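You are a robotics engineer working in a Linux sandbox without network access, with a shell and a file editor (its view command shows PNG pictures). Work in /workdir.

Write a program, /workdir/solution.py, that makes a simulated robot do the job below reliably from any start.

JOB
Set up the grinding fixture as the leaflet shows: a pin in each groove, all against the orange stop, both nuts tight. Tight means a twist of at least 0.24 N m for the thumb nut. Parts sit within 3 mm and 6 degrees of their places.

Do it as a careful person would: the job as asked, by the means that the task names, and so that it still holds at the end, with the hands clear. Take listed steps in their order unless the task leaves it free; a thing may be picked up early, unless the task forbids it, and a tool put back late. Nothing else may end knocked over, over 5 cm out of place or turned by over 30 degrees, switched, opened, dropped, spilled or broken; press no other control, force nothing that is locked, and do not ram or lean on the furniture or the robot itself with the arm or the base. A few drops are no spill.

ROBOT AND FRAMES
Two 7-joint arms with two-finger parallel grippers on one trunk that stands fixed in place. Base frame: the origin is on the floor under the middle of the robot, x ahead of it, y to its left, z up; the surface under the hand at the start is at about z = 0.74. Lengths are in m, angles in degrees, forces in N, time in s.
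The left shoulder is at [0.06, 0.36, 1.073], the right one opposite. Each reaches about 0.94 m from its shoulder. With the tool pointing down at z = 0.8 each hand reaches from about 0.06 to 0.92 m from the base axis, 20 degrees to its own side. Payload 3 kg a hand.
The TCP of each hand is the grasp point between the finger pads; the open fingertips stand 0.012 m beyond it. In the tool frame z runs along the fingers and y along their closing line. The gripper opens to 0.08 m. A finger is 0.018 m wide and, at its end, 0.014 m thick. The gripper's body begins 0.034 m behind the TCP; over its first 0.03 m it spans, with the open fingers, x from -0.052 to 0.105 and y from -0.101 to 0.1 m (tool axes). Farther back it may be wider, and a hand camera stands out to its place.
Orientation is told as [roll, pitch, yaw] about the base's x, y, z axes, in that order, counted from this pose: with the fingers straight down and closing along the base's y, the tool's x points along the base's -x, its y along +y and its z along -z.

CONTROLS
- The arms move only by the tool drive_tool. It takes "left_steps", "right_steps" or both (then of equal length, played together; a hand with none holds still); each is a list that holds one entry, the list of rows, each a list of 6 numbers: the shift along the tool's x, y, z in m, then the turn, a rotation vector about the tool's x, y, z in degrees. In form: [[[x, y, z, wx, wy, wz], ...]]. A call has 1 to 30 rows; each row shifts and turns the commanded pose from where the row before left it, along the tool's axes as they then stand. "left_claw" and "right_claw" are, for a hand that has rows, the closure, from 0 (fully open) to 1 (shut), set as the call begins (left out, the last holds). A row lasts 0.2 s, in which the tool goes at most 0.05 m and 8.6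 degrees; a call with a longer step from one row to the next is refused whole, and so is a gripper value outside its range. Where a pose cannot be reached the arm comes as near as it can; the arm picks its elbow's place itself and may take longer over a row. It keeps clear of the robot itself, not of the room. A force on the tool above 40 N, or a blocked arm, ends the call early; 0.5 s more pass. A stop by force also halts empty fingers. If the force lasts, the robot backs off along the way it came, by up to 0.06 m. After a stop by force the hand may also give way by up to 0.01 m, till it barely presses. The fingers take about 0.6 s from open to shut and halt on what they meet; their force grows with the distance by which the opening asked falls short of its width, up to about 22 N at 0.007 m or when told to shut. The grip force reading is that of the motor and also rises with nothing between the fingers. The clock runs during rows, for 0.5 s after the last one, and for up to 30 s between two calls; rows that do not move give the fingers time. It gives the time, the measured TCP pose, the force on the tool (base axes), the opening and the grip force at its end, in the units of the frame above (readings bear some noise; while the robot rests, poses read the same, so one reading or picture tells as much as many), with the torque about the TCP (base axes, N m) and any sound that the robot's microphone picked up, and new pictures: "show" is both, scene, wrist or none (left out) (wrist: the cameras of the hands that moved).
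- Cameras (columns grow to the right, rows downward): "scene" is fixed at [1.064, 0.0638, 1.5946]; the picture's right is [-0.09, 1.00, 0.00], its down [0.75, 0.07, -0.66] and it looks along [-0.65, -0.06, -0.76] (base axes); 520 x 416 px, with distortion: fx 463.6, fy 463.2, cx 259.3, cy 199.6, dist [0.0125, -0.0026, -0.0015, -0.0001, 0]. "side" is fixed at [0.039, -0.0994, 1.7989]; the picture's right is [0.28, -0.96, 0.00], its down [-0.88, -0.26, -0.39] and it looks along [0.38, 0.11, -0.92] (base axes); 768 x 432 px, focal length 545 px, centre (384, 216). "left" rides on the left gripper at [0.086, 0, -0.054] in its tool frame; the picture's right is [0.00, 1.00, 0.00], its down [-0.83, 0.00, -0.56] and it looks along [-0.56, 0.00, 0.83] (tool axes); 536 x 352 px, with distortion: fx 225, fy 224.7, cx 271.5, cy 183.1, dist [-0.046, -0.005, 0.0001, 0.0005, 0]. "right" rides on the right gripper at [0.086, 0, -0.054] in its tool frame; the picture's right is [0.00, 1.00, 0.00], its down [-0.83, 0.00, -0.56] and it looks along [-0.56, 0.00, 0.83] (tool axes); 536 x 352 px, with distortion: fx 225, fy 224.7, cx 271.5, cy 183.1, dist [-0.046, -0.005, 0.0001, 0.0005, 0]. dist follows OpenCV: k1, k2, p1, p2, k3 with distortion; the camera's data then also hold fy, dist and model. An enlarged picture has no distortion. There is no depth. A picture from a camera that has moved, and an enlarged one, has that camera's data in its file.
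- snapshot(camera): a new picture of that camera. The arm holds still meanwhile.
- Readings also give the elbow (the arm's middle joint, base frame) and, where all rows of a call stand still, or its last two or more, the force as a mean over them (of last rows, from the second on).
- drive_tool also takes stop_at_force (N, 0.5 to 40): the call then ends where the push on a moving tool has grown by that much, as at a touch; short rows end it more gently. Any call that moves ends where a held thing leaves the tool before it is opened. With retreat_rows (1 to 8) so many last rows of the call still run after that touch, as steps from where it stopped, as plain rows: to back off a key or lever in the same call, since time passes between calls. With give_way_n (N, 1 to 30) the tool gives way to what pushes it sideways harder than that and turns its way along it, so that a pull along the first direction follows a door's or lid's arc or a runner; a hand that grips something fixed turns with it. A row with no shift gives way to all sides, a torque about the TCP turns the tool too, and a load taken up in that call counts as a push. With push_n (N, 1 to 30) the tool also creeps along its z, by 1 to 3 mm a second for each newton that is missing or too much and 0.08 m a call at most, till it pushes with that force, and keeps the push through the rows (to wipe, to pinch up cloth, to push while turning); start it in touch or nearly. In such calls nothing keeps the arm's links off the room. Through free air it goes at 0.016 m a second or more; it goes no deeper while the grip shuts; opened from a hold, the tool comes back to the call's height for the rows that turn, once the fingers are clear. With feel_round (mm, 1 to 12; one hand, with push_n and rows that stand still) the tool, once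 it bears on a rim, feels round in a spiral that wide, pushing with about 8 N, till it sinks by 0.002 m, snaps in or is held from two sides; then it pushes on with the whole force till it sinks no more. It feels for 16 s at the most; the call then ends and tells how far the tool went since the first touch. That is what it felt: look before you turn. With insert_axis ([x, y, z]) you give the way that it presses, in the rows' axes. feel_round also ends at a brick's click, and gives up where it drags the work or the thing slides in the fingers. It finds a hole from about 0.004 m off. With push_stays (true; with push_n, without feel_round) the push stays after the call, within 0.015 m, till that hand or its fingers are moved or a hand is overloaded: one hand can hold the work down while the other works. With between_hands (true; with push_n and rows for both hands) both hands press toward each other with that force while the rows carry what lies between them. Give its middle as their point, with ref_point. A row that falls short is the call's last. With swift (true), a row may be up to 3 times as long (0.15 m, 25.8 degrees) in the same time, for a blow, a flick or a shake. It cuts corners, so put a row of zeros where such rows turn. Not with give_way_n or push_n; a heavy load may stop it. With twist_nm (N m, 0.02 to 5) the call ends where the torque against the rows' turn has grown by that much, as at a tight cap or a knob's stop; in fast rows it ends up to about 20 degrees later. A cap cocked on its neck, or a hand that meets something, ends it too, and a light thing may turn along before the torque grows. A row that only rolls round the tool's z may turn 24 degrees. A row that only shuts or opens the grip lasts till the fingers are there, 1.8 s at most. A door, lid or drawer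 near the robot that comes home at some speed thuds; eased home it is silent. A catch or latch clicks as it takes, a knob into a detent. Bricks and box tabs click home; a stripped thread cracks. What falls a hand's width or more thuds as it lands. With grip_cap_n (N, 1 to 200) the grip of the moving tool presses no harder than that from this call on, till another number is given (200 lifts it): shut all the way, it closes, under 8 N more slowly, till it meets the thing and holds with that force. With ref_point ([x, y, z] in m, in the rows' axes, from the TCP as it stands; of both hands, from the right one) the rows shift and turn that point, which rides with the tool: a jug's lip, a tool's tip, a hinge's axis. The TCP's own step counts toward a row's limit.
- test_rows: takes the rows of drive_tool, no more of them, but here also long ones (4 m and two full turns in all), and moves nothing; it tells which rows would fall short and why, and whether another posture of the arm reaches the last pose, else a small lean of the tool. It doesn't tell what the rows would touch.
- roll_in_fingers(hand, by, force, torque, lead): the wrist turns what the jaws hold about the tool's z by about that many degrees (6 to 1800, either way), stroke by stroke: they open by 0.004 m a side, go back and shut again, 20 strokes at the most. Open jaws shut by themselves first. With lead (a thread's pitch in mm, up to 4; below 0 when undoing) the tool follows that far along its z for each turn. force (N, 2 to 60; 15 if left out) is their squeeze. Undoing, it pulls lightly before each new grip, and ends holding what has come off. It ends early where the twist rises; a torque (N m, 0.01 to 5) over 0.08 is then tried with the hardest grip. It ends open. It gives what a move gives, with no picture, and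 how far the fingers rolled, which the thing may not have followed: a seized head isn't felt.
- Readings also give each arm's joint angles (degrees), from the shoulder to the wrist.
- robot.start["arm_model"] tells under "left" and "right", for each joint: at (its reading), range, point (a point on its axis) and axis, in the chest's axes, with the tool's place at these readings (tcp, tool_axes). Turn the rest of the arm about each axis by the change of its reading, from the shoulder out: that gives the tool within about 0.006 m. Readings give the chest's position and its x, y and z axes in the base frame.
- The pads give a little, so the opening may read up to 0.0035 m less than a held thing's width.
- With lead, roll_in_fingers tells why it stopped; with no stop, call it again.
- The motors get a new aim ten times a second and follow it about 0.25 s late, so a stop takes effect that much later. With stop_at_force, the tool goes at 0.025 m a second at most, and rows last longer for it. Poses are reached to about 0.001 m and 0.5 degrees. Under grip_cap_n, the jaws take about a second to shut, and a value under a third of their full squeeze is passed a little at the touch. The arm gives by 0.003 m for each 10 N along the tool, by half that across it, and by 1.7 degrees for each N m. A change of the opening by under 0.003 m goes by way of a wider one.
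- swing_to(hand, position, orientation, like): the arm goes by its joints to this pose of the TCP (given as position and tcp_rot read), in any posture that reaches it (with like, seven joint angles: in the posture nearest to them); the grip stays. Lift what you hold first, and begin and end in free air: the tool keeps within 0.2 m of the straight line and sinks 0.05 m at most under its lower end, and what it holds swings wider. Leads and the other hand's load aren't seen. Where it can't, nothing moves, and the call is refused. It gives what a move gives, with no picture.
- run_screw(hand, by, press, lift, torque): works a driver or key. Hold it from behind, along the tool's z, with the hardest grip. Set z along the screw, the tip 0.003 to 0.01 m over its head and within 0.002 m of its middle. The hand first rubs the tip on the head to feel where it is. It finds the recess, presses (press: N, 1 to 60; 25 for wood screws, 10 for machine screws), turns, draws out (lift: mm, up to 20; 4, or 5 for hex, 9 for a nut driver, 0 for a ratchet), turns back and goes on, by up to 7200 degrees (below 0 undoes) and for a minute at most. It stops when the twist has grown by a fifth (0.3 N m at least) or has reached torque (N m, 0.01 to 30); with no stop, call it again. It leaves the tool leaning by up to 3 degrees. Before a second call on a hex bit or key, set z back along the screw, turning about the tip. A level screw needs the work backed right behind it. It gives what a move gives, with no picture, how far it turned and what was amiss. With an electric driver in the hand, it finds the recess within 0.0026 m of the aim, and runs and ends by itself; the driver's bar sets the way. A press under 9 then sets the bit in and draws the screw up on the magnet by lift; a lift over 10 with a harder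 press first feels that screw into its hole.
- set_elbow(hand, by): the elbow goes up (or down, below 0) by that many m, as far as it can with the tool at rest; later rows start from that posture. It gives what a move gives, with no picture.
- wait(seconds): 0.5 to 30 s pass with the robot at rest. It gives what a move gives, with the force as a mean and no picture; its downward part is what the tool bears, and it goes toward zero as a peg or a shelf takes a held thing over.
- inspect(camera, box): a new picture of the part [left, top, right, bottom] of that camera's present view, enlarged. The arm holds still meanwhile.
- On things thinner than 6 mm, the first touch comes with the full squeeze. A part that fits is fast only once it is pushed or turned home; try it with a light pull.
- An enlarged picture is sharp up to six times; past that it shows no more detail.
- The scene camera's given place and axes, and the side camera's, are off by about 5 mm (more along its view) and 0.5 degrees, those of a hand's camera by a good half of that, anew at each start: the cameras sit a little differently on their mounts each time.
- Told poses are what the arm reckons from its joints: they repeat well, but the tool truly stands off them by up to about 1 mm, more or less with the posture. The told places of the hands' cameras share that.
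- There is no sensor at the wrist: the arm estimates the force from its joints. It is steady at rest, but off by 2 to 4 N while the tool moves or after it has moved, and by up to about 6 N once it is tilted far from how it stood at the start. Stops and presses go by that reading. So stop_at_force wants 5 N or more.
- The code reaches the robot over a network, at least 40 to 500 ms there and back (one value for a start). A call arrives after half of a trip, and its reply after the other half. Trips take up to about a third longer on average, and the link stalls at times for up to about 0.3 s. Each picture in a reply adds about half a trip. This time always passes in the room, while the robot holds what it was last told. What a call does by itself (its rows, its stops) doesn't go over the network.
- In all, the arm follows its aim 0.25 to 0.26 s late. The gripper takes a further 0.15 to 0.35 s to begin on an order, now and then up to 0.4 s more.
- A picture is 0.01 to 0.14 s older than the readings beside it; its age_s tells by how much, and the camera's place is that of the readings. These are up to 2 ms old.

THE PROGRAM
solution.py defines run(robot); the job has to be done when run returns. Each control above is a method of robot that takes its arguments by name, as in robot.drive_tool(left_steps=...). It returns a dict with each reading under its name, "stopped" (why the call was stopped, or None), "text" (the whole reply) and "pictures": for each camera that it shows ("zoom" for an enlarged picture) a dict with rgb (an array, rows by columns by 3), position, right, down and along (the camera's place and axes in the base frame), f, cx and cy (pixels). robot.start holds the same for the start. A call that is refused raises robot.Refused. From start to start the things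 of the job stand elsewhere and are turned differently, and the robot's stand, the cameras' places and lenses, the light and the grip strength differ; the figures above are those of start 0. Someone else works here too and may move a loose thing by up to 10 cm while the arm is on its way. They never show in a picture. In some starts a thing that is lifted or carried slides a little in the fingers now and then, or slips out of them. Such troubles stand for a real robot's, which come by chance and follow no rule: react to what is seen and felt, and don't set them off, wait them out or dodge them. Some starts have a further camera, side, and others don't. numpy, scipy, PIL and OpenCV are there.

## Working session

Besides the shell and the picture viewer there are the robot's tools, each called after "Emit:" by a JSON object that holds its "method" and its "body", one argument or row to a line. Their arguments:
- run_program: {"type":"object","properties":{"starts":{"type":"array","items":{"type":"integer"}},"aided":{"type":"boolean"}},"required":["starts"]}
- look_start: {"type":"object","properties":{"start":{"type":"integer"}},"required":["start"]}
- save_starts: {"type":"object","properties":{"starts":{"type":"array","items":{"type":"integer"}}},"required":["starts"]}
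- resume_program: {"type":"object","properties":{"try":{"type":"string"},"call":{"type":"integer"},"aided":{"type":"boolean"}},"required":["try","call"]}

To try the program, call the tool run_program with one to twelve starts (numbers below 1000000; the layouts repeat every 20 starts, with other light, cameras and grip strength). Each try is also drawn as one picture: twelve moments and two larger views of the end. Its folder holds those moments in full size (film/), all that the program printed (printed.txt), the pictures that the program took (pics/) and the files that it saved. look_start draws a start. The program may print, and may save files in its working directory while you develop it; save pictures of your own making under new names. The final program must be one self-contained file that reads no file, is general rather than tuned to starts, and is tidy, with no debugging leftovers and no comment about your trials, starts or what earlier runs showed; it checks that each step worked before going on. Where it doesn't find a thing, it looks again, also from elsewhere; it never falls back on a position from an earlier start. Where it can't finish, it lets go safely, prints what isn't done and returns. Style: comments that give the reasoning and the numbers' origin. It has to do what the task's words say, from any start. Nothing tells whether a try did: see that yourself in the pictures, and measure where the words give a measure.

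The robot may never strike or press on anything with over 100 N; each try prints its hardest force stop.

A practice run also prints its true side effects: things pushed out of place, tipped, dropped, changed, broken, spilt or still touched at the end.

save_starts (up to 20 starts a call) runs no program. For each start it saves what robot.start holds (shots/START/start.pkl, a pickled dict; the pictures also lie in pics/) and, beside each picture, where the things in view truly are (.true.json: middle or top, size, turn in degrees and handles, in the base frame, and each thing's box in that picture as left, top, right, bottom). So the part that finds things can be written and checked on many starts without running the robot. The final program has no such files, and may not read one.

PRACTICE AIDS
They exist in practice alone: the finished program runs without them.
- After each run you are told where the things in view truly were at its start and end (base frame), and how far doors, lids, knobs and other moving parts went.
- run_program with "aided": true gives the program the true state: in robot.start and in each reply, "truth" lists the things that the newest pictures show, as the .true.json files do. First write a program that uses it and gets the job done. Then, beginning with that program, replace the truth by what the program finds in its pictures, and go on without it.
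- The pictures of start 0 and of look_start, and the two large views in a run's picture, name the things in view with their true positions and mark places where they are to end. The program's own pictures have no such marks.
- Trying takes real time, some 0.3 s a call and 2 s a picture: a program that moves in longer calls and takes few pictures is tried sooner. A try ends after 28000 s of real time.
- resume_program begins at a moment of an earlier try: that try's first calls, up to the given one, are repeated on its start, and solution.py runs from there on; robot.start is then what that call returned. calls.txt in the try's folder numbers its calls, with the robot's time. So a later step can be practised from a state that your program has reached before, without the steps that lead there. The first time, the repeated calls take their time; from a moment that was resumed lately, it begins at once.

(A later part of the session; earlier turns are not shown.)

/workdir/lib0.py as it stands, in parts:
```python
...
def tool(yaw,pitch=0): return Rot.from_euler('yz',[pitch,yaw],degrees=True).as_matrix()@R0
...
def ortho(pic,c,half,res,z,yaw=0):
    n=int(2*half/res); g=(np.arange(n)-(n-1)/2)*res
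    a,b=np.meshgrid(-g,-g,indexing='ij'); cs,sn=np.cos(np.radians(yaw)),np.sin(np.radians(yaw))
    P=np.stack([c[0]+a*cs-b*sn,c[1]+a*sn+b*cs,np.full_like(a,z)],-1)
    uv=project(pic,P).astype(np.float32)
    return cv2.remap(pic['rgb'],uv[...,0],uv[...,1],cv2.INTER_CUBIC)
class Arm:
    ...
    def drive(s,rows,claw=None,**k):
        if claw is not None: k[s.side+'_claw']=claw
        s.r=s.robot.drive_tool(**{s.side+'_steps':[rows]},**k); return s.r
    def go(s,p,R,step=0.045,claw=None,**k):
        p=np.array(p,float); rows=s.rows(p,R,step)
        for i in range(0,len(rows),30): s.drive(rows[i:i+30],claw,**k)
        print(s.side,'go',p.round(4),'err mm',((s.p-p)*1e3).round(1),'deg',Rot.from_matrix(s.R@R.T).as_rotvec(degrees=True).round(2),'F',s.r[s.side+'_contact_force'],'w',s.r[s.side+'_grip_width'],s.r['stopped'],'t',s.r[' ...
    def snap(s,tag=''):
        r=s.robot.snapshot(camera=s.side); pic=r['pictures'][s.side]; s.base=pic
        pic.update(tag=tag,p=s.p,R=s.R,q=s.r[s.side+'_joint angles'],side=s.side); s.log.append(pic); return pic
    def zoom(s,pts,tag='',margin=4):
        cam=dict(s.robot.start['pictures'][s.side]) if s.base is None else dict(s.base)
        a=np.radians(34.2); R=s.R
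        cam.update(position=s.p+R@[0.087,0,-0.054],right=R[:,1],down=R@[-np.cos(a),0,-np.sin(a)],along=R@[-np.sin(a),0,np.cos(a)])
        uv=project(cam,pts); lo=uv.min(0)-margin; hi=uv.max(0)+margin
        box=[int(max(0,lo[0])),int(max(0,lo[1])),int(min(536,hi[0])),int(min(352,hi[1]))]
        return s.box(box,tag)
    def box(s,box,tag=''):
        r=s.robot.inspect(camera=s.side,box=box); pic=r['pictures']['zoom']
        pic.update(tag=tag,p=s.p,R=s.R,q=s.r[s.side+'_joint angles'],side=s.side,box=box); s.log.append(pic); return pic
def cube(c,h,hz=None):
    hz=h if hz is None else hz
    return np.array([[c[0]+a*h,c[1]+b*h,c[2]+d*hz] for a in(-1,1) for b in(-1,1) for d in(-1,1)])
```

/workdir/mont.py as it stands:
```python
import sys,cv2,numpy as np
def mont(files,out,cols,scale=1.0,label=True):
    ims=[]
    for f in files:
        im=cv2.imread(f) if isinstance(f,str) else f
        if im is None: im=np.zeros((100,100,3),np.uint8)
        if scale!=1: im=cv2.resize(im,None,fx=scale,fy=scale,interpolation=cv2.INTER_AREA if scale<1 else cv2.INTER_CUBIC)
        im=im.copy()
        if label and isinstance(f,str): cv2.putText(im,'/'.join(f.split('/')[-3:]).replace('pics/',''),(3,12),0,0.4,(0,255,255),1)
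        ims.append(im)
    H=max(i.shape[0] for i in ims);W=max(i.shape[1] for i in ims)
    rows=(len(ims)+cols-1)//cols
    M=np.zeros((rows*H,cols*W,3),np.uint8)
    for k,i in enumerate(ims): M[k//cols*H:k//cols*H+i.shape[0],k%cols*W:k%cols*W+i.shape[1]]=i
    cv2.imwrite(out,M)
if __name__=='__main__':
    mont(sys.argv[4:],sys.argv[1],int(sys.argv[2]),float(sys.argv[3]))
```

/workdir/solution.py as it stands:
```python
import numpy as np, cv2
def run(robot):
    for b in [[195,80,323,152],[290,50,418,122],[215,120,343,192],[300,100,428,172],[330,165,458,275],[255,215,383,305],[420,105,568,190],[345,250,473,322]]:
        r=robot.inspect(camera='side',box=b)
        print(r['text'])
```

View /workdir/view/a.png

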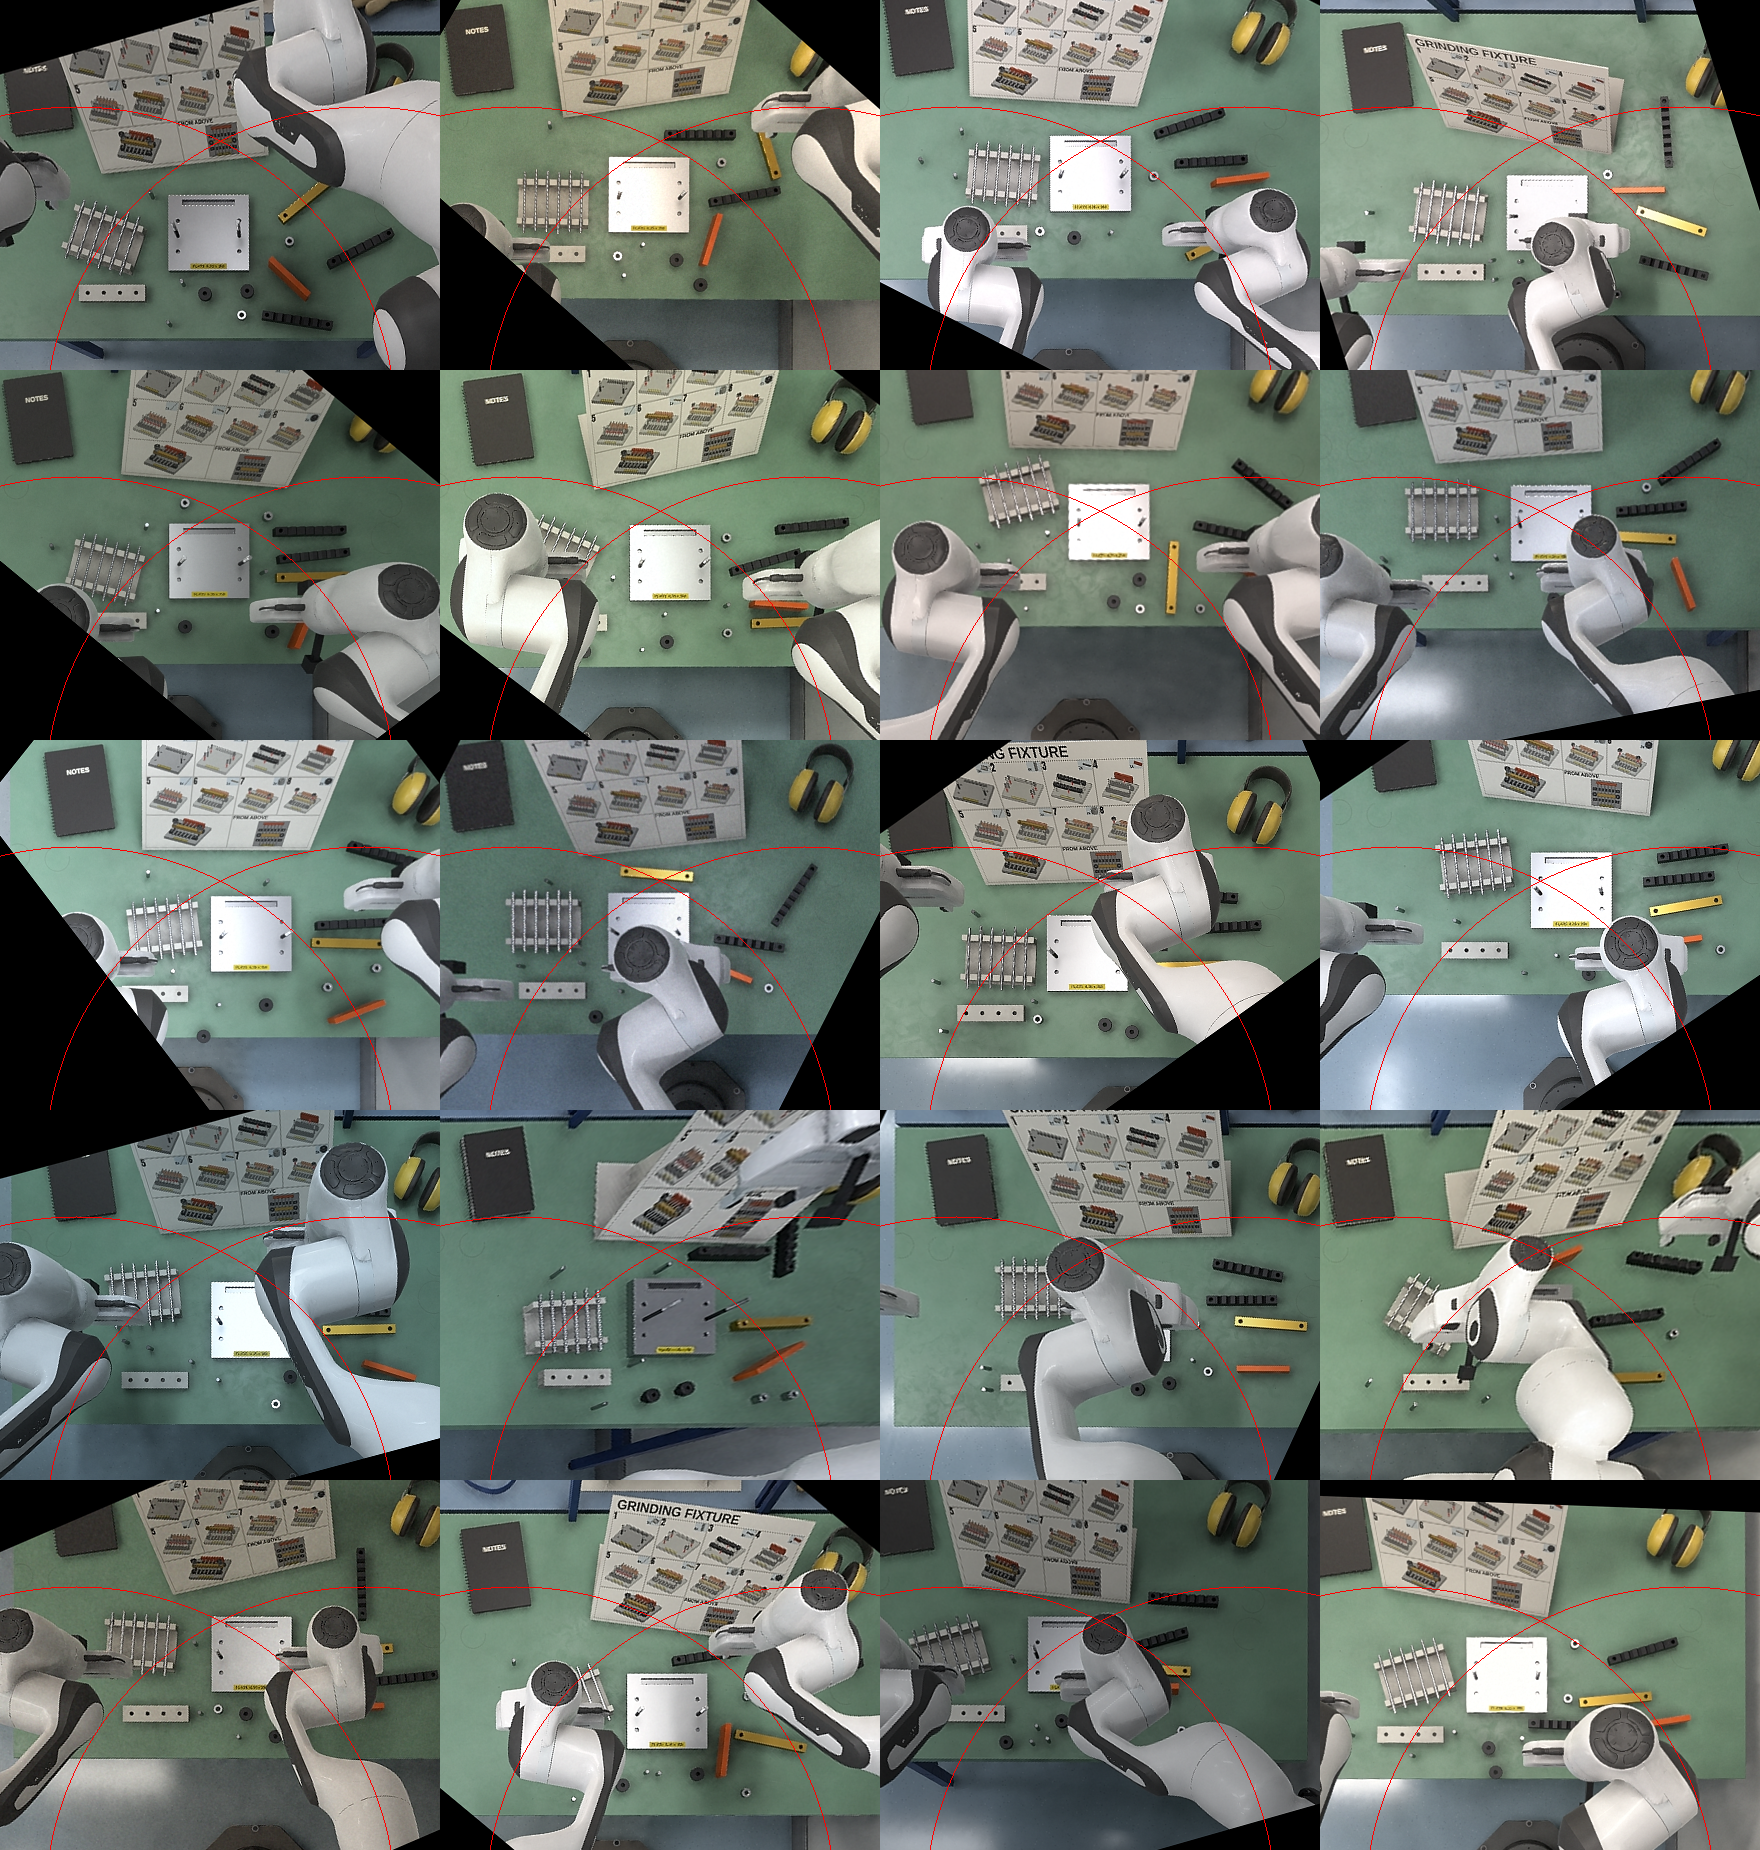

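```bash
cd /workdir; cat > exp1.py <<'E'
def run(robot):
    Rr=Arm(robot,'right'); L=Arm(robot,'left')
    C=np.array([0.637,0.03,0.755])
    L.go([0.45,0.45,1.0],tool(0))
    a=Rr
    for k,(yaw,z) in enumerate([(0,0.92),(60,0.92),(120,0.92),(180,0.92),(90,0.86),(0,0.86)]):
        a.go([C[0],C[1],z],tool(yaw))
        a.go([C[0],C[1],z],tool(yaw))
        a.snap('full%d'%k)
        a.zoom(cube(C,0.1,0.01),'plate%d'%k)
        if k in(0,5):
            a.zoom(cube(C+[0,0.078,0.03],0.045,0.04),'studL%d'%k)
            a.zoom(cube(C+[0,-0.078,0.03],0.045,0.04),'studR%d'%k)
    a.go([C[0],C[1],0.9],tool(0),claw=0.75)
    a.drive([[0]*6]*4)
    a.snap('fing')
    a.box([200,200,340,320],'fing')
    a.drive([[0]*6]*4,claw=1)
    a.snap('fing')
    a.box([200,200,340,320],'fing')
    pickle.dump(Rr.log,open('log.pkl','wb'))
E
cat lib0.py exp1.py > solution.py
```

```text
(no output)
```

Emit:
{"method": "run_program", "body": {
  "starts": [1],
  "aided": true
}}

```text
start 1: the program ran to its end; ended at 28 s after 36 calls; force stops 0; side effects: none; picture: runs/005_start1/film.png
truly, at the start (base frame, m): steel dowel middle [0.469, 0.42, 0.756], turned 174.0 degrees; steel dowel middle [0.437, 0.087, 0.756], turned -4.0 degrees; steel dowel middle [0.513, 0.041, 0.756], turned -177.0 degrees; steel dowel middle [0.81, 0.273, 0.756], turned 135.0 degrees; grooved vee bar middle [0.636, -0.214, 0.751], turned -80.0 degrees; grooved vee bar middle [0.789, -0.102, 0.751], turned -89.0 degrees; orange end stop middle [0.524, -0.127, 0.761], turned -17.0 degrees; pin blank middle [0.615, 0.333, 0.767], turned -91.0 degrees; pin blank middle [0.62, 0.305, 0.767], turned -91.0 degrees; pin blank middle [0.617, 0.277, 0.767], turned -91.0 degrees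; pin blank middle [0.613, 0.249, 0.767], turned -91.0 degrees; pin blank middle [0.619, 0.221, 0.767], turned -91.0 degrees; pin blank middle [0.615, 0.193, 0.767], turned -91.0 degrees; brass clamp bar middle [0.768, -0.269, 0.748], turned 17.0 degrees; spacer collar middle [0.485, 0.102, 0.748], turned -86.0 degrees; spacer collar middle [0.721, -0.157, 0.748], turned 102.0 degrees
truly, at the end (base frame, m): steel dowel middle [0.469, 0.42, 0.756], turned 174.0 degrees; steel dowel middle [0.437, 0.087, 0.756], turned -4.0 degrees; steel dowel middle [0.513, 0.041, 0.756], turned -177.0 degrees; steel dowel middle [0.81, 0.273, 0.756], turned 135.0 degrees; grooved vee bar middle [0.636, -0.214, 0.751], turned -80.0 degrees; grooved vee bar middle [0.789, -0.102, 0.751], turned -89.0 degrees; orange end stop middle [0.524, -0.127, 0.761], turned -17.0 degrees; pin blank middle [0.615, 0.333, 0.767], turned -91.0 degrees; pin blank middle [0.62, 0.305, 0.767], turned -91.0 degrees; pin blank middle [0.617, 0.277, 0.767], turned -91.0 degrees; pin blank middle [0.613, 0.249, 0.767], turned -91.0 degrees; pin blank middle [0.619, 0.221, 0.767], turned -91.0 degrees; pin blank middle [0.615, 0.193, 0.767], turned -91.0 degrees; brass clamp bar middle [0.768, -0.269, 0.748], turned 17.0 degrees; spacer collar middle [0.485, 0.102, 0.748], turned -86.0 degrees; spacer collar middle [0.721, -0.157, 0.748], turned 102.0 degrees
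left go [0.45 0.45 1.  ] err mm [0.  0.5 0.5] deg [-0.2 -0.1 -0.1] F [-0.1, -0.4, -1.3] w 0.08 None t 1.2
right go [0.637 0.03  0.92 ] err mm [0.  0.6 0.5] deg [-0.1 -0.1 -0.2] F [0.6, -1.8, 0.6] w 0.08 None t 3.2
right go [0.637 0.03  0.92 ] err mm [ 0.3 -0.1 -0.5] deg [ 0.1 -0.1 -0.1] F [0.2, -1.3, -0.3] w 0.08 None t 4.0
right go [0.637 0.03  0.92 ] err mm [0.4 0.1 0.2] deg [0.  0.  0.5] F [1.2, -2.2, 2.5] w 0.08 None t 6.7
right go [0.637 0.03  0.92 ] err mm [ 0.3  0.  -0.2] deg [ 0.   0.  -0.2] F [0.8, -1.5, 2.1] w 0.08 None t 7.4
right go [0.637 0.03  0.92 ] err mm [-0.4 -0.7  0.3] deg [-0.06  0.31  0.1 ] F [1.4, -0.5, 0.1] w 0.08 None t 10.0
right go [0.637 0.03  0.92 ] err mm [ 0.1  0.2 -0.7] deg [ 0.22  0.01 -0.  ] F [1.1, -1.0, 0.1] w 0.08 None t 10.8
right go [0.637 0.03  0.92 ] err mm [-0.3  0.4  0.3] deg [ 0.1 -0.2  0.3] F [0.5, 0.1, -0.5] w 0.08 None t 13.3
right go [0.637 0.03  0.92 ] err mm [-0.1  0.3  0. ] deg [-0.3  0.1 -0.4] F [1.0, 0.4, -0.6] w 0.08 None t 14.1
right go [0.637 0.03  0.86 ] err mm [0.3 0.  0.4] deg [0.1 0.1 0. ] F [1.0, -0.9, 0.7] w 0.08 None t 17.3
right go [0.637 0.03  0.86 ] err mm [ 0.2 -0.1  0.1] deg [-0.2 -0.3 -0.4] F [1.0, -1.3, 1.3] w 0.08 None t 18.1
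right go [0.637 0.03  0.86 ] err mm [ 0.   0.1 -0.6] deg [0.1 0.4 0.1] F [-0.9, -0.7, 0.3] w 0.08 None t 21.3
right go [0.637 0.03  0.86 ] err mm [0.1 0.1 0.7] deg [ 0.2 -0.4  0.3] F [0.4, -1.0, 0.5] w 0.08 None t 22.1
right go [0.637 0.03  0.9  ] err mm [-0.4 -0.4 -0.4] deg [-0.1  0.2 -0.2] F [0.7, -1.8, 1.7] w 0.0202 None t 24.1
```

```bash
cd /workdir; d=$(ls -d runs/*|tail -1); ls $d $d/pics; cat $d/printed.txt; python3 mont.py view/a.png 4 0.9 $(ls $d/pics/*.png | grep -v 000_)
```

```text
runs/005_start1:
calls.txt
film
film.png
log.pkl
pics
printed.txt
solution.py

runs/005_start1/pics:
000_left.json
000_left.png
000_right.json
000_right.png
000_scene.json
000_scene.png
000_side.json
000_side.png
004_right.json
004_right.png
005_zoom.json
005_zoom.png
006_zoom.json
006_zoom.png
007_zoom.json
007_zoom.png
011_right.json
011_right.png
012_zoom.json
012_zoom.png
015_right.json
015_right.png
016_zoom.json
016_zoom.png
020_right.json
020_right.png
021_zoom.json
021_zoom.png
024_right.json
024_right.png
025_zoom.json
025_zoom.png
029_right.json
029_right.png
030_zoom.json
030_zoom.png
031_zoom.json
031_zoom.png
032_zoom.json
032_zoom.png
036_right.json
036_right.png
037_zoom.json
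037_zoom.png
039_right.json
039_right.png
040_zoom.json
040_zoom.png
left go [0.45 0.45 1.  ] err mm [0.  0.5 0.5] deg [-0.2 -0.1 -0.1] F [-0.1, -0.4, -1.3] w 0.08 None t 1.2
right go [0.637 0.03  0.92 ] err mm [0.  0.6 0.5] deg [-0.1 -0.1 -0.2] F [0.6, -1.8, 0.6] w 0.08 None t 3.2
right go [0.637 0.03  0.92 ] err mm [ 0.3 -0.1 -0.5] deg [ 0.1 -0.1 -0.1] F [0.2, -1.3, -0.3] w 0.08 None t 4.0
right go [0.637 0.03  0.92 ] err mm [0.4 0.1 0.2] deg [0.  0.  0.5] F [1.2, -2.2, 2.5] w 0.08 None t 6.7
right go [0.637 0.03  0.92 ] err mm [ 0.3  0.  -0.2] deg [ 0.   0.  -0.2] F [0.8, -1.5, 2.1] w 0.08 None t 7.4
right go [0.637 0.03  0.92 ] err mm [-0.4 -0.7  0.3] deg [-0.06  0.31  0.1 ] F [1.4, -0.5, 0.1] w 0.08 None t 10.0
right go [0.637 0.03  0.92 ] err mm [ 0.1  0.2 -0.7] deg [ 0.22  0.01 -0.  ] F [1.1, -1.0, 0.1] w 0.08 None t 10.8
right go [0.637 0.03  0.92 ] err mm [-0.3  0.4  0.3] deg [ 0.1 -0.2  0.3] F [0.5, 0.1, -0.5] w 0.08 None t 13.3
right go [0.637 0.03  0.92 ] err mm [-0.1  0.3  0. ] deg [-0.3  0.1 -0.4] F [1.0, 0.4, -0.6] w 0.08 None t 14.1
right go [0.637 0.03  0.86 ] err mm [0.3 0.  0.4] deg [0.1 0.1 0. ] F [1.0, -0.9, 0.7] w 0.08 None t 17.3
right go [0.637 0.03  0.86 ] err mm [ 0.2 -0.1  0.1] deg [-0.2 -0.3 -0.4] F [1.0, -1.3, 1.3] w 0.08 None t 18.1
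right go [0.637 0.03  0.86 ] err mm [ 0.   0.1 -0.6] deg [0.1 0.4 0.1] F [-0.9, -0.7, 0.3] w 0.08 None t 21.3
right go [0.637 0.03  0.86 ] err mm [0.1 0.1 0.7] deg [ 0.2 -0.4  0.3] F [0.4, -1.0, 0.5] w 0.08 None t 22.1
right go [0.637 0.03  0.9  ] err mm [-0.4 -0.4 -0.4] deg [-0.1  0.2 -0.2] F [0.7, -1.8, 1.7] w 0.0202 None t 24.1
```

View /workdir/view/a.png

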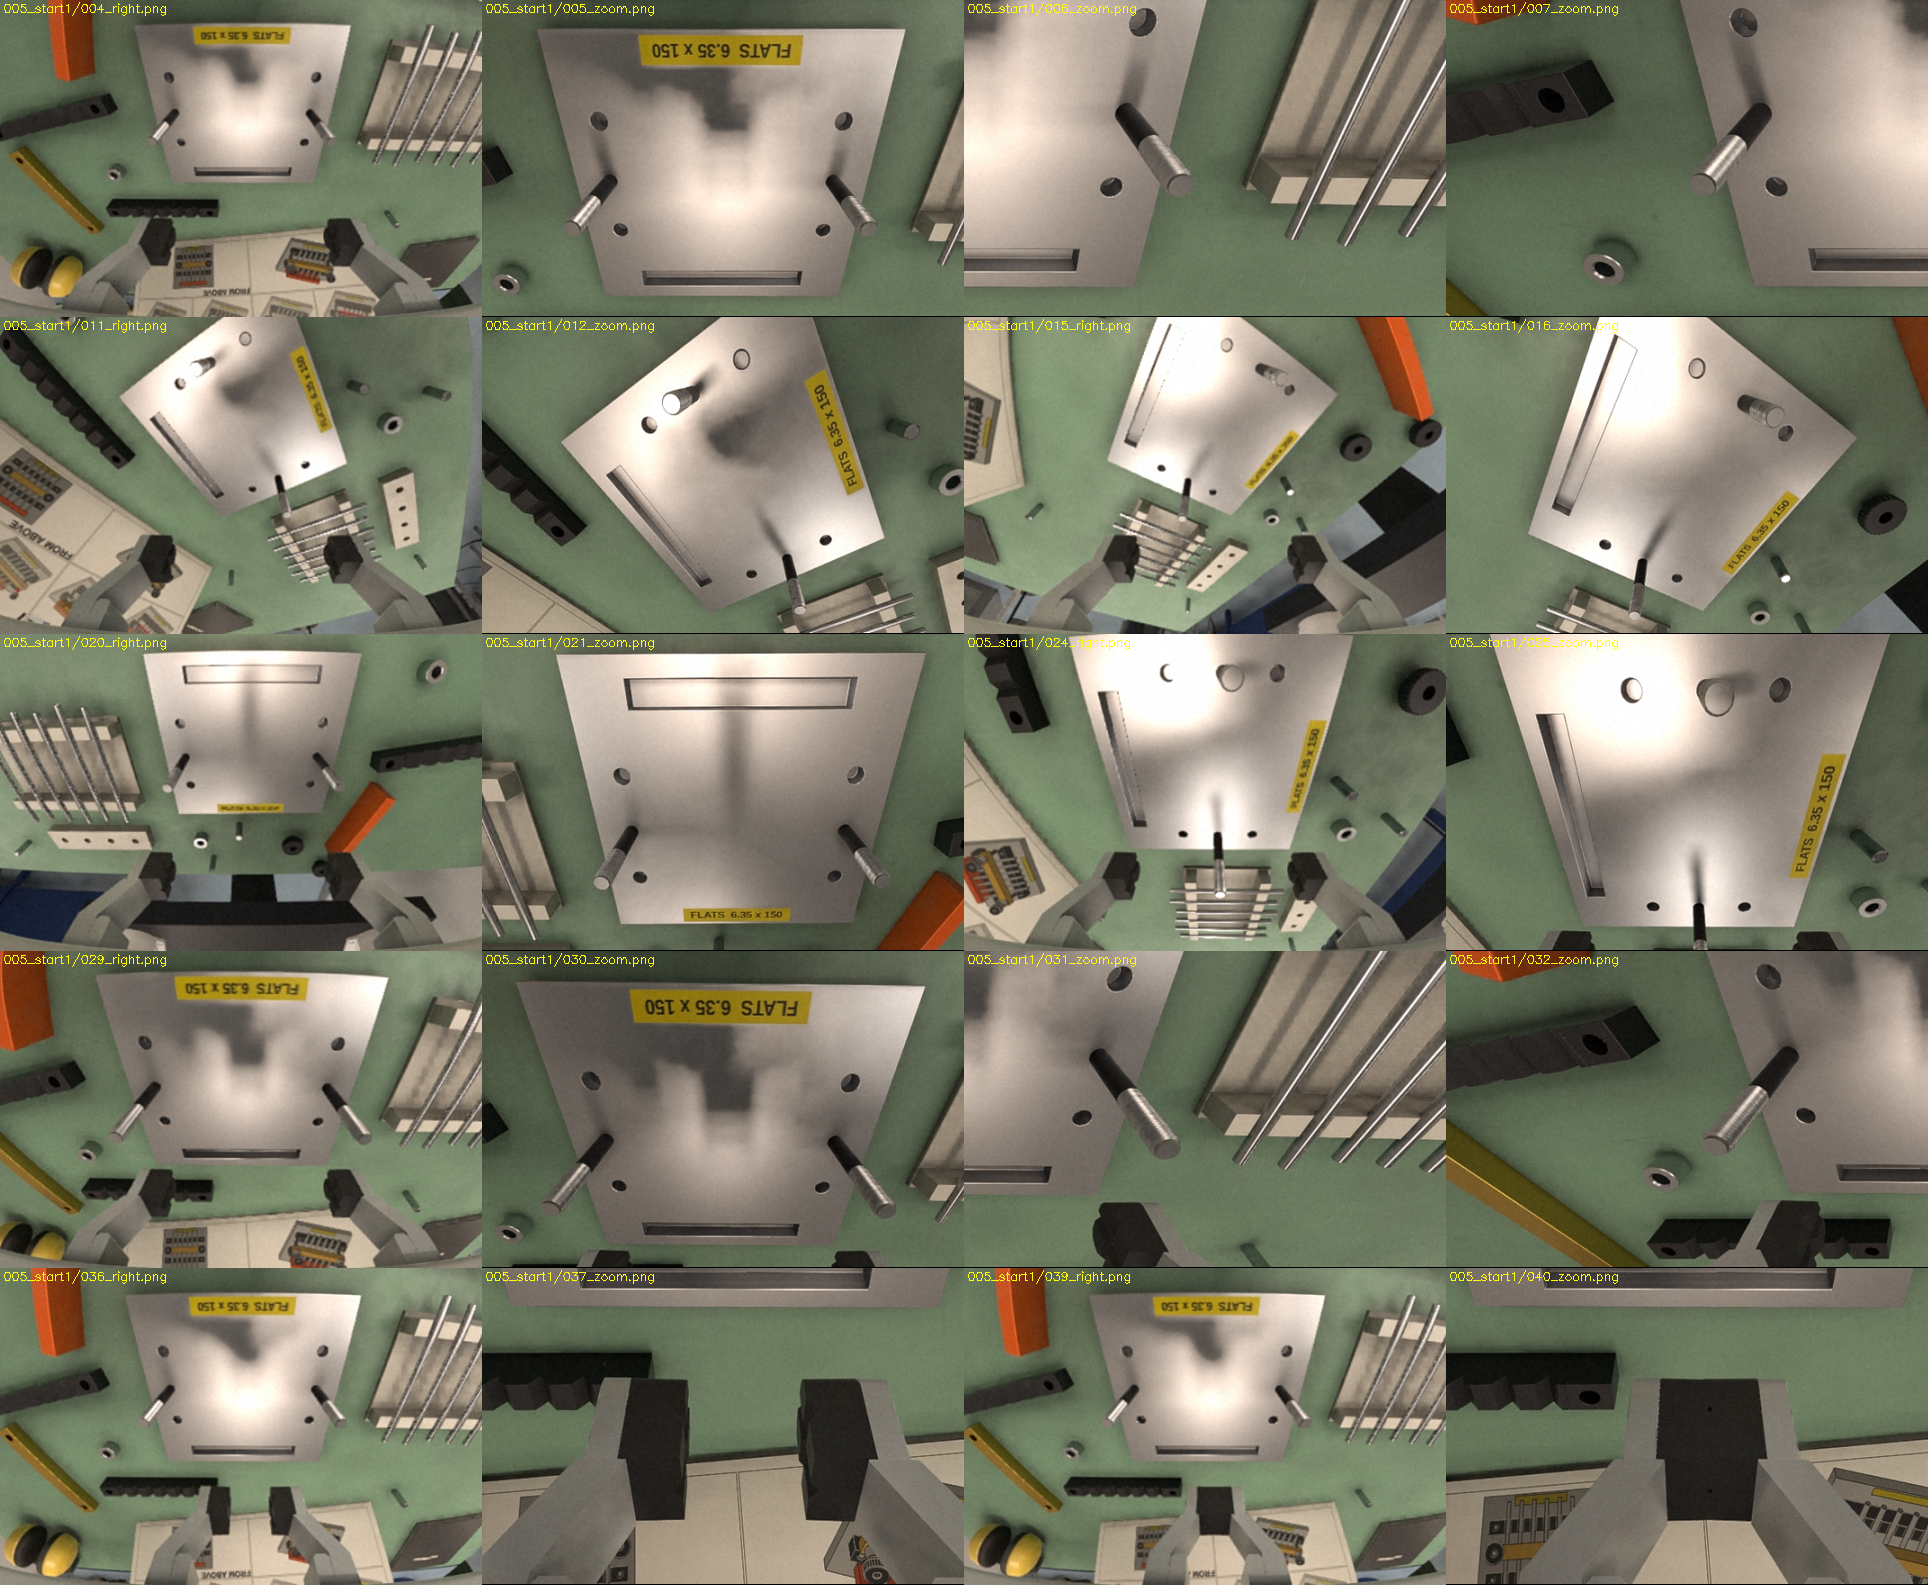

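```bash
cd /workdir; python3 - <<'E'
import pickle,numpy as np,cv2
from lib0 import *
from mont import mont
L=pickle.load(open('runs/005_start1/log.pkl','rb'))
ims=[]
for p in L:
    if p['tag'].startswith('full'): print((p['R'].T@(p['position']-p['p'])).round(4),(p['R'].T@p['along']).round(4),p['q'])
    if p['tag'] in('plate0','plate3'):
        o=ortho(p,(0.637,0.03),0.11,0.00025,0.755)[...,::-1].copy()
        for k in range(-10,11):
            cv2.line(o,(440+k*40,0),(440+k*40,8),(0,0,255));cv2.line(o,(0,440+k*40),(8,440+k*40),(0,0,255))
        ims.append(o)
mont(ims,'view/a.png',2)
E
```

```text
[ 0.0852  0.0011 -0.0536] [-0.5611 -0.0019  0.8278] [26.8, 35.3, 8.7, 90.8, -6.2, 54.2, 37.7]
[ 0.0851 -0.0005 -0.0536] [-5.608e-01  8.000e-04  8.279e-01] [18.6, 36.6, 18.9, 90.5, -13.6, 55.3, -18.0]
[ 0.086  -0.0015 -0.0536] [-5.634e-01  4.000e-04  8.262e-01] [10.4, 38.8, 29.1, 90.3, -21.2, 56.3, -74.0]
[ 0.0877 -0.0007 -0.0537] [-0.564   0.      0.8258] [3.6, 42.3, 38.7, 89.2, -29.5, 59.4, -129.2]
[ 0.0854 -0.0017 -0.0536] [-0.5617  0.002   0.8273] [16.9, 42.4, 20.7, 91.1, -18.6, 49.9, -45.0]
[ 0.0851  0.0009 -0.0538] [-0.5606 -0.0009  0.828 ] [30.2, 40.1, 4.5, 91.9, -4.0, 47.8, 36.1]
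```

View /workdir/view/a.png

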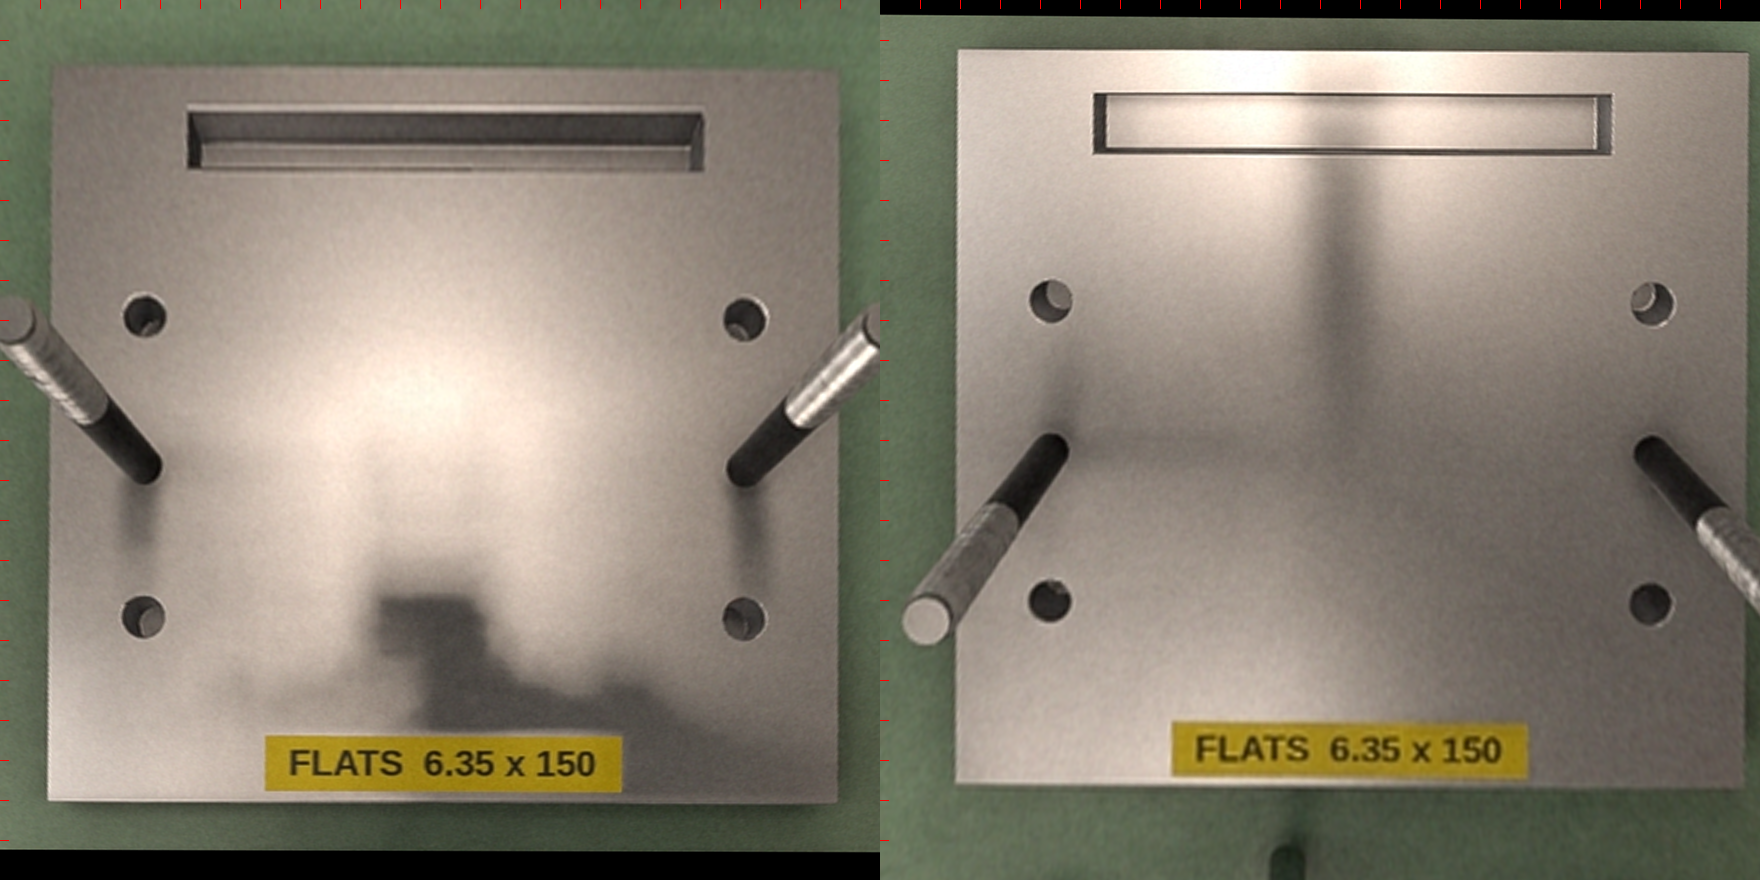

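```bash
cd /workdir; cat > exp1.py <<'E'
def run(robot):
    Rr=Arm(robot,'right'); L=Arm(robot,'left')
    L.go([0.45,0.45,1.0],tool(0))
    a=Rr
    a.go([0.5,-0.1,0.9],tool(0))
    for i in range(3):
        a.drive([[0]*6]*2); print('still',a.p,a.r['right_tcp_rot'])
    for i in range(8):
        a.drive([[0.0002,0,0,0,0,0]]); print('small',a.p,a.r['right_tcp_rot'])
    for i in range(4):
        a.drive([[0,0,0,0,0,0.2]]); print('small turn',a.p,a.r['right_tcp_rot'])
    for i in range(4):
        a.drive([[0,0,0.004*(-1)**i,0,0,0]]*5); print('updown',a.p,a.r['right_tcp_rot'])
    def looks(name,c,h,hz,yaws,z):
        for yaw in yaws:
            a.go([c[0],c[1],z],tool(yaw))
            a.zoom(cube(c,h,hz),name)
    looks('dowel',[0.513,0.041,0.756],0.008,0.018,[0,90,180],0.83)
    looks('nut',[0.475,-0.04,0.75],0.024,0.012,[180,90,0],0.81)
    looks('collar',[0.485,0.102,0.748],0.014,0.01,[0,90,180],0.81)
    looks('stop',[0.524,-0.127,0.761],0.06,0.02,[163,73,-17],0.85)
    looks('vee',[0.636,-0.214,0.751],0.085,0.01,[10,100,190],0.84)
    a.go([0.636,-0.214,0.80],tool(190))
    for k in(-1,0,1): a.zoom(cube([0.636+k*0.06*0.174,-0.214-k*0.06*0.985,0.751],0.025,0.01),'veez')
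    a.go([0.636,-0.214,0.84],tool(107))
    looks('brass',[0.768,-0.269,0.748],0.085,0.01,[107,17],0.84)
    a.go([0.55,-0.3,0.95],tool(0))
    a=L
    looks('pins',[0.617,0.263,0.767],0.085,0.01,[0,-90,-180],0.87)
    pickle.dump(Rr.log+L.log,open('log.pkl','wb'))
E
cat lib0.py exp1.py > solution.py
```

```text
(no output)
```

Emit:
{"method": "run_program", "body": {
  "starts": [1],
  "aided": true
}}

```text
start 1: the program ran to its end; ended at 81 s after 67 calls; force stops 0; side effects: none; picture: runs/006_start1/film.png
truly, at the start (base frame, m): steel dowel middle [0.469, 0.42, 0.756], turned 174.0 degrees; steel dowel middle [0.437, 0.087, 0.756], turned -4.0 degrees; steel dowel middle [0.513, 0.041, 0.756], turned -177.0 degrees; steel dowel middle [0.81, 0.273, 0.756], turned 135.0 degrees; grooved vee bar middle [0.636, -0.214, 0.751], turned -80.0 degrees; grooved vee bar middle [0.789, -0.102, 0.751], turned -89.0 degrees; orange end stop middle [0.524, -0.127, 0.761], turned -17.0 degrees; pin blank middle [0.615, 0.333, 0.767], turned -91.0 degrees; pin blank middle [0.62, 0.305, 0.767], turned -91.0 degrees; pin blank middle [0.617, 0.277, 0.767], turned -91.0 degrees; pin blank middle [0.613, 0.249, 0.767], turned -91.0 degrees; pin blank middle [0.619, 0.221, 0.767], turned -91.0 degrees; pin blank middle [0.615, 0.193, 0.767], turned -91.0 degrees; brass clamp bar middle [0.768, -0.269, 0.748], turned 17.0 degrees; spacer collar middle [0.485, 0.102, 0.748], turned -86.0 degrees; spacer collar middle [0.721, -0.157, 0.748], turned 102.0 degrees
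truly, at the end (base frame, m): steel dowel middle [0.469, 0.42, 0.756], turned 174.0 degrees; steel dowel middle [0.437, 0.087, 0.756], turned -4.0 degrees; steel dowel middle [0.513, 0.041, 0.756], turned -177.0 degrees; steel dowel middle [0.81, 0.273, 0.756], turned 135.0 degrees; grooved vee bar middle [0.636, -0.214, 0.751], turned -80.0 degrees; grooved vee bar middle [0.789, -0.102, 0.751], turned -89.0 degrees; orange end stop middle [0.524, -0.127, 0.761], turned -17.0 degrees; pin blank middle [0.615, 0.333, 0.767], turned -91.0 degrees; pin blank middle [0.62, 0.305, 0.767], turned -91.0 degrees; pin blank middle [0.617, 0.277, 0.767], turned -91.0 degrees; pin blank middle [0.613, 0.249, 0.767], turned -91.0 degrees; pin blank middle [0.619, 0.221, 0.767], turned -91.0 degrees; pin blank middle [0.615, 0.193, 0.767], turned -91.0 degrees; brass clamp bar middle [0.768, -0.269, 0.748], turned 17.0 degrees; spacer collar middle [0.485, 0.102, 0.748], turned -86.0 degrees; spacer collar middle [0.721, -0.157, 0.748], turned 102.0 degrees
t go [0.513 0.041 0.83 ] err mm [-1.   0.5  0.5] deg [ 0.2 -0.3  0.2] F [-0.1, 0.2, -0.1] w 0.08 None t 26.3
right go [0.513 0.041 0.83 ] err mm [ 0.7 -0.2  0.7] deg [ 0.3  0.2 -0. ] F [0.2, -0.4, 0.7] w 0.08 None t 29.4
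right go [ 0.475 -0.04   0.81 ] err mm [-0.2 -0.6 -0.1] deg [-0.1 -0.2 -0.3] F [1.2, -0.3, 0.0] w 0.08 None t 30.7
right go [ 0.475 -0.04   0.81 ] err mm [-0.5  0.4 -0.6] deg [0.2 0.3 0. ] F [1.1, -0.7, 0.7] w 0.08 None t 33.8
right go [ 0.475 -0.04   0.81 ] err mm [0.7 0.4 0.9] deg [0.1 0.  0. ] F [1.0, -1.2, 0.7] w 0.08 None t 37.0
right go [0.485 0.102 0.81 ] err mm [-1.1  0.  -0.7] deg [-0.7 -0.2  0.1] F [1.2, -1.3, 1.1] w 0.08 None t 38.5
right go [0.485 0.102 0.81 ] err mm [-0.1  0.   0.2] deg [0.2 0.  0.1] F [1.0, -0.9, 1.7] w 0.08 None t 41.6
right go [0.485 0.102 0.81 ] err mm [0.4 0.3 0.9] deg [ 0.2 -0.1 -0.1] F [1.6, -0.3, -0.1] w 0.08 None t 44.7
right go [ 0.524 -0.127  0.85 ] err mm [-0.5  0.6 -0.8] deg [ 0.29 -0.09 -0.1 ] F [-0.7, -0.6, 1.1] w 0.08 None t 46.6
right go [ 0.524 -0.127  0.85 ] err mm [ 0.9 -1.2  0.1] deg [-0.2   0.38 -0.3 ] F [0.8, -0.4, 0.3] w 0.08 None t 49.7
right go [ 0.524 -0.127  0.85 ] err mm [-0.2 -0.3  0.4] deg [0.  0.  0.1] F [-0.2, -0.4, 0.4] w 0.08 None t 52.8
right go [ 0.636 -0.214  0.84 ] err mm [0.  2.5 0.6] deg [-0.08 -0.12  0.3 ] F [1.3, -1.1, 0.5] w 0.08 None t 55.1
right go [ 0.636 -0.214  0.84 ] err mm [ 0.6 -1.1 -0.4] deg [0.1  0.02 0.  ] F [0.1, -0.3, 0.8] w 0.08 None t 59.0
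right go [ 0.636 -0.214  0.84 ] err mm [-0.2  0.4 -0.6] deg [-0.14 -0.33  0.2 ] F [1.0, -1.8, 1.4] w 0.08 None t 62.1
right go [ 0.636 -0.214  0.8  ] err mm [-0.3 -0.9  0.4] deg [ 0.18  0.13 -0.1 ] F [0.7, -2.2, 1.1] w 0.08 None t 63.2
right go [ 0.636 -0.214  0.84 ] err mm [ 0.6  0.2 -0.6] deg [-0.12  0.07 -0.2 ] F [1.1, -0.2, 0.4] w 0.08 None t 66.4
right go [ 0.768 -0.269  0.84 ] err mm [-0.7  0.7  0.5] deg [0.01 0.32 0.  ] F [0.5, 0.9, 1.0] w 0.08 None t 67.8
right go [ 0.768 -0.269  0.84 ] err mm [ 0.6 -0.5  0.1] deg [ 0.02 -0.41  0.1 ] F [0.9, -1.2, 1.9] w 0.08 None t 70.9
right go [ 0.55 -0.3   0.95] err mm [ 0.3  0.2 -0.3] deg [-0.1  0.  -0.1] F [1.7, -0.4, -0.4] w 0.08 None t 72.8
left go [0.617 0.263 0.87 ] err mm [ 0.5  0.  -1.7] deg [ 0.1  0.2 -0. ] F [-0.2, 0.9, -0.4] w 0.08 None t 74.8
left go [0.617 0.263 0.87 ] err mm [ 0.2  0.2 -0.6] deg [ 0.4 -0.3 -0. ] F [0.8, 0.9, 1.1] w 0.08 None t 77.9
left go [0.617 0.263 0.87 ] err mm [-0.3  0.3  1.1] deg [-0.2 -0.1 -0.3] F [1.4, -0.4, 0.9] w 0.08 None t 81.0
```

```bash
cd /workdir; d=$(ls -d runs/*|tail -1); head -22 $d/printed.txt; python3 mont.py view/a.png 4 0.9 $(ls $d/pics/*.png | grep -v 000_)
```

```text
left go [0.45 0.45 1.  ] err mm [0.  0.5 0.5] deg [-0.2 -0.1 -0.1] F [-0.1, -0.4, -1.3] w 0.08 None t 1.2
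right go [ 0.5 -0.1  0.9] err mm [-1.1  0.5  0.2] deg [-0.  -0.2 -0.2] F [-0.9, -0.6, 0.1] w 0.08 None t 3.0
still [ 0.4997 -0.0999  0.9005] [0.1, -0.1, -0.1]
still [ 0.4997 -0.0999  0.9006] [0.1, -0.1, -0.1]
still [ 0.4997 -0.0999  0.9006] [0.1, -0.1, -0.1]
small [ 0.4997 -0.0999  0.9006] [0.1, -0.1, -0.1]
small [ 0.4997 -0.0999  0.9006] [0.1, -0.1, -0.1]
small [ 0.4997 -0.0999  0.9006] [0.1, -0.1, -0.1]
small [ 0.4997 -0.0999  0.9006] [0.1, -0.1, -0.1]
small [ 0.499  -0.0994  0.9007] [0.1, -0.1, -0.1]
small [ 0.499  -0.0994  0.9008] [0.1, -0.1, -0.1]
small [ 0.499  -0.0994  0.9008] [0.1, -0.1, -0.1]
small [ 0.4986 -0.0998  0.9007] [0.1, -0.1, -0.1]
small turn [ 0.4985 -0.0998  0.9006] [0.1, -0.1, -0.1]
small turn [ 0.4985 -0.0998  0.9007] [0.1, -0.1, -0.1]
small turn [ 0.4985 -0.0997  0.9007] [0.1, -0.1, -0.6]
small turn [ 0.4985 -0.0997  0.9007] [0.1, -0.1, -0.6]
updown [ 0.4986 -0.0998  0.8802] [0.1, -0.1, -0.6]
updown [ 0.4983 -0.0996  0.9005] [0.1, -0.1, -0.6]
updown [ 0.4987 -0.0997  0.8803] [0.0, -0.1, -0.6]
updown [ 0.4981 -0.0994  0.8997] [0.1, -0.1, -0.6]
right go [0.513 0.041 0.83 ] err mm [ 0.9 -0.9  0.2] deg [-0.4  0.3 -0.3] F [1.3, -0.5, 0.6] w 0.08 None t 23.2
```

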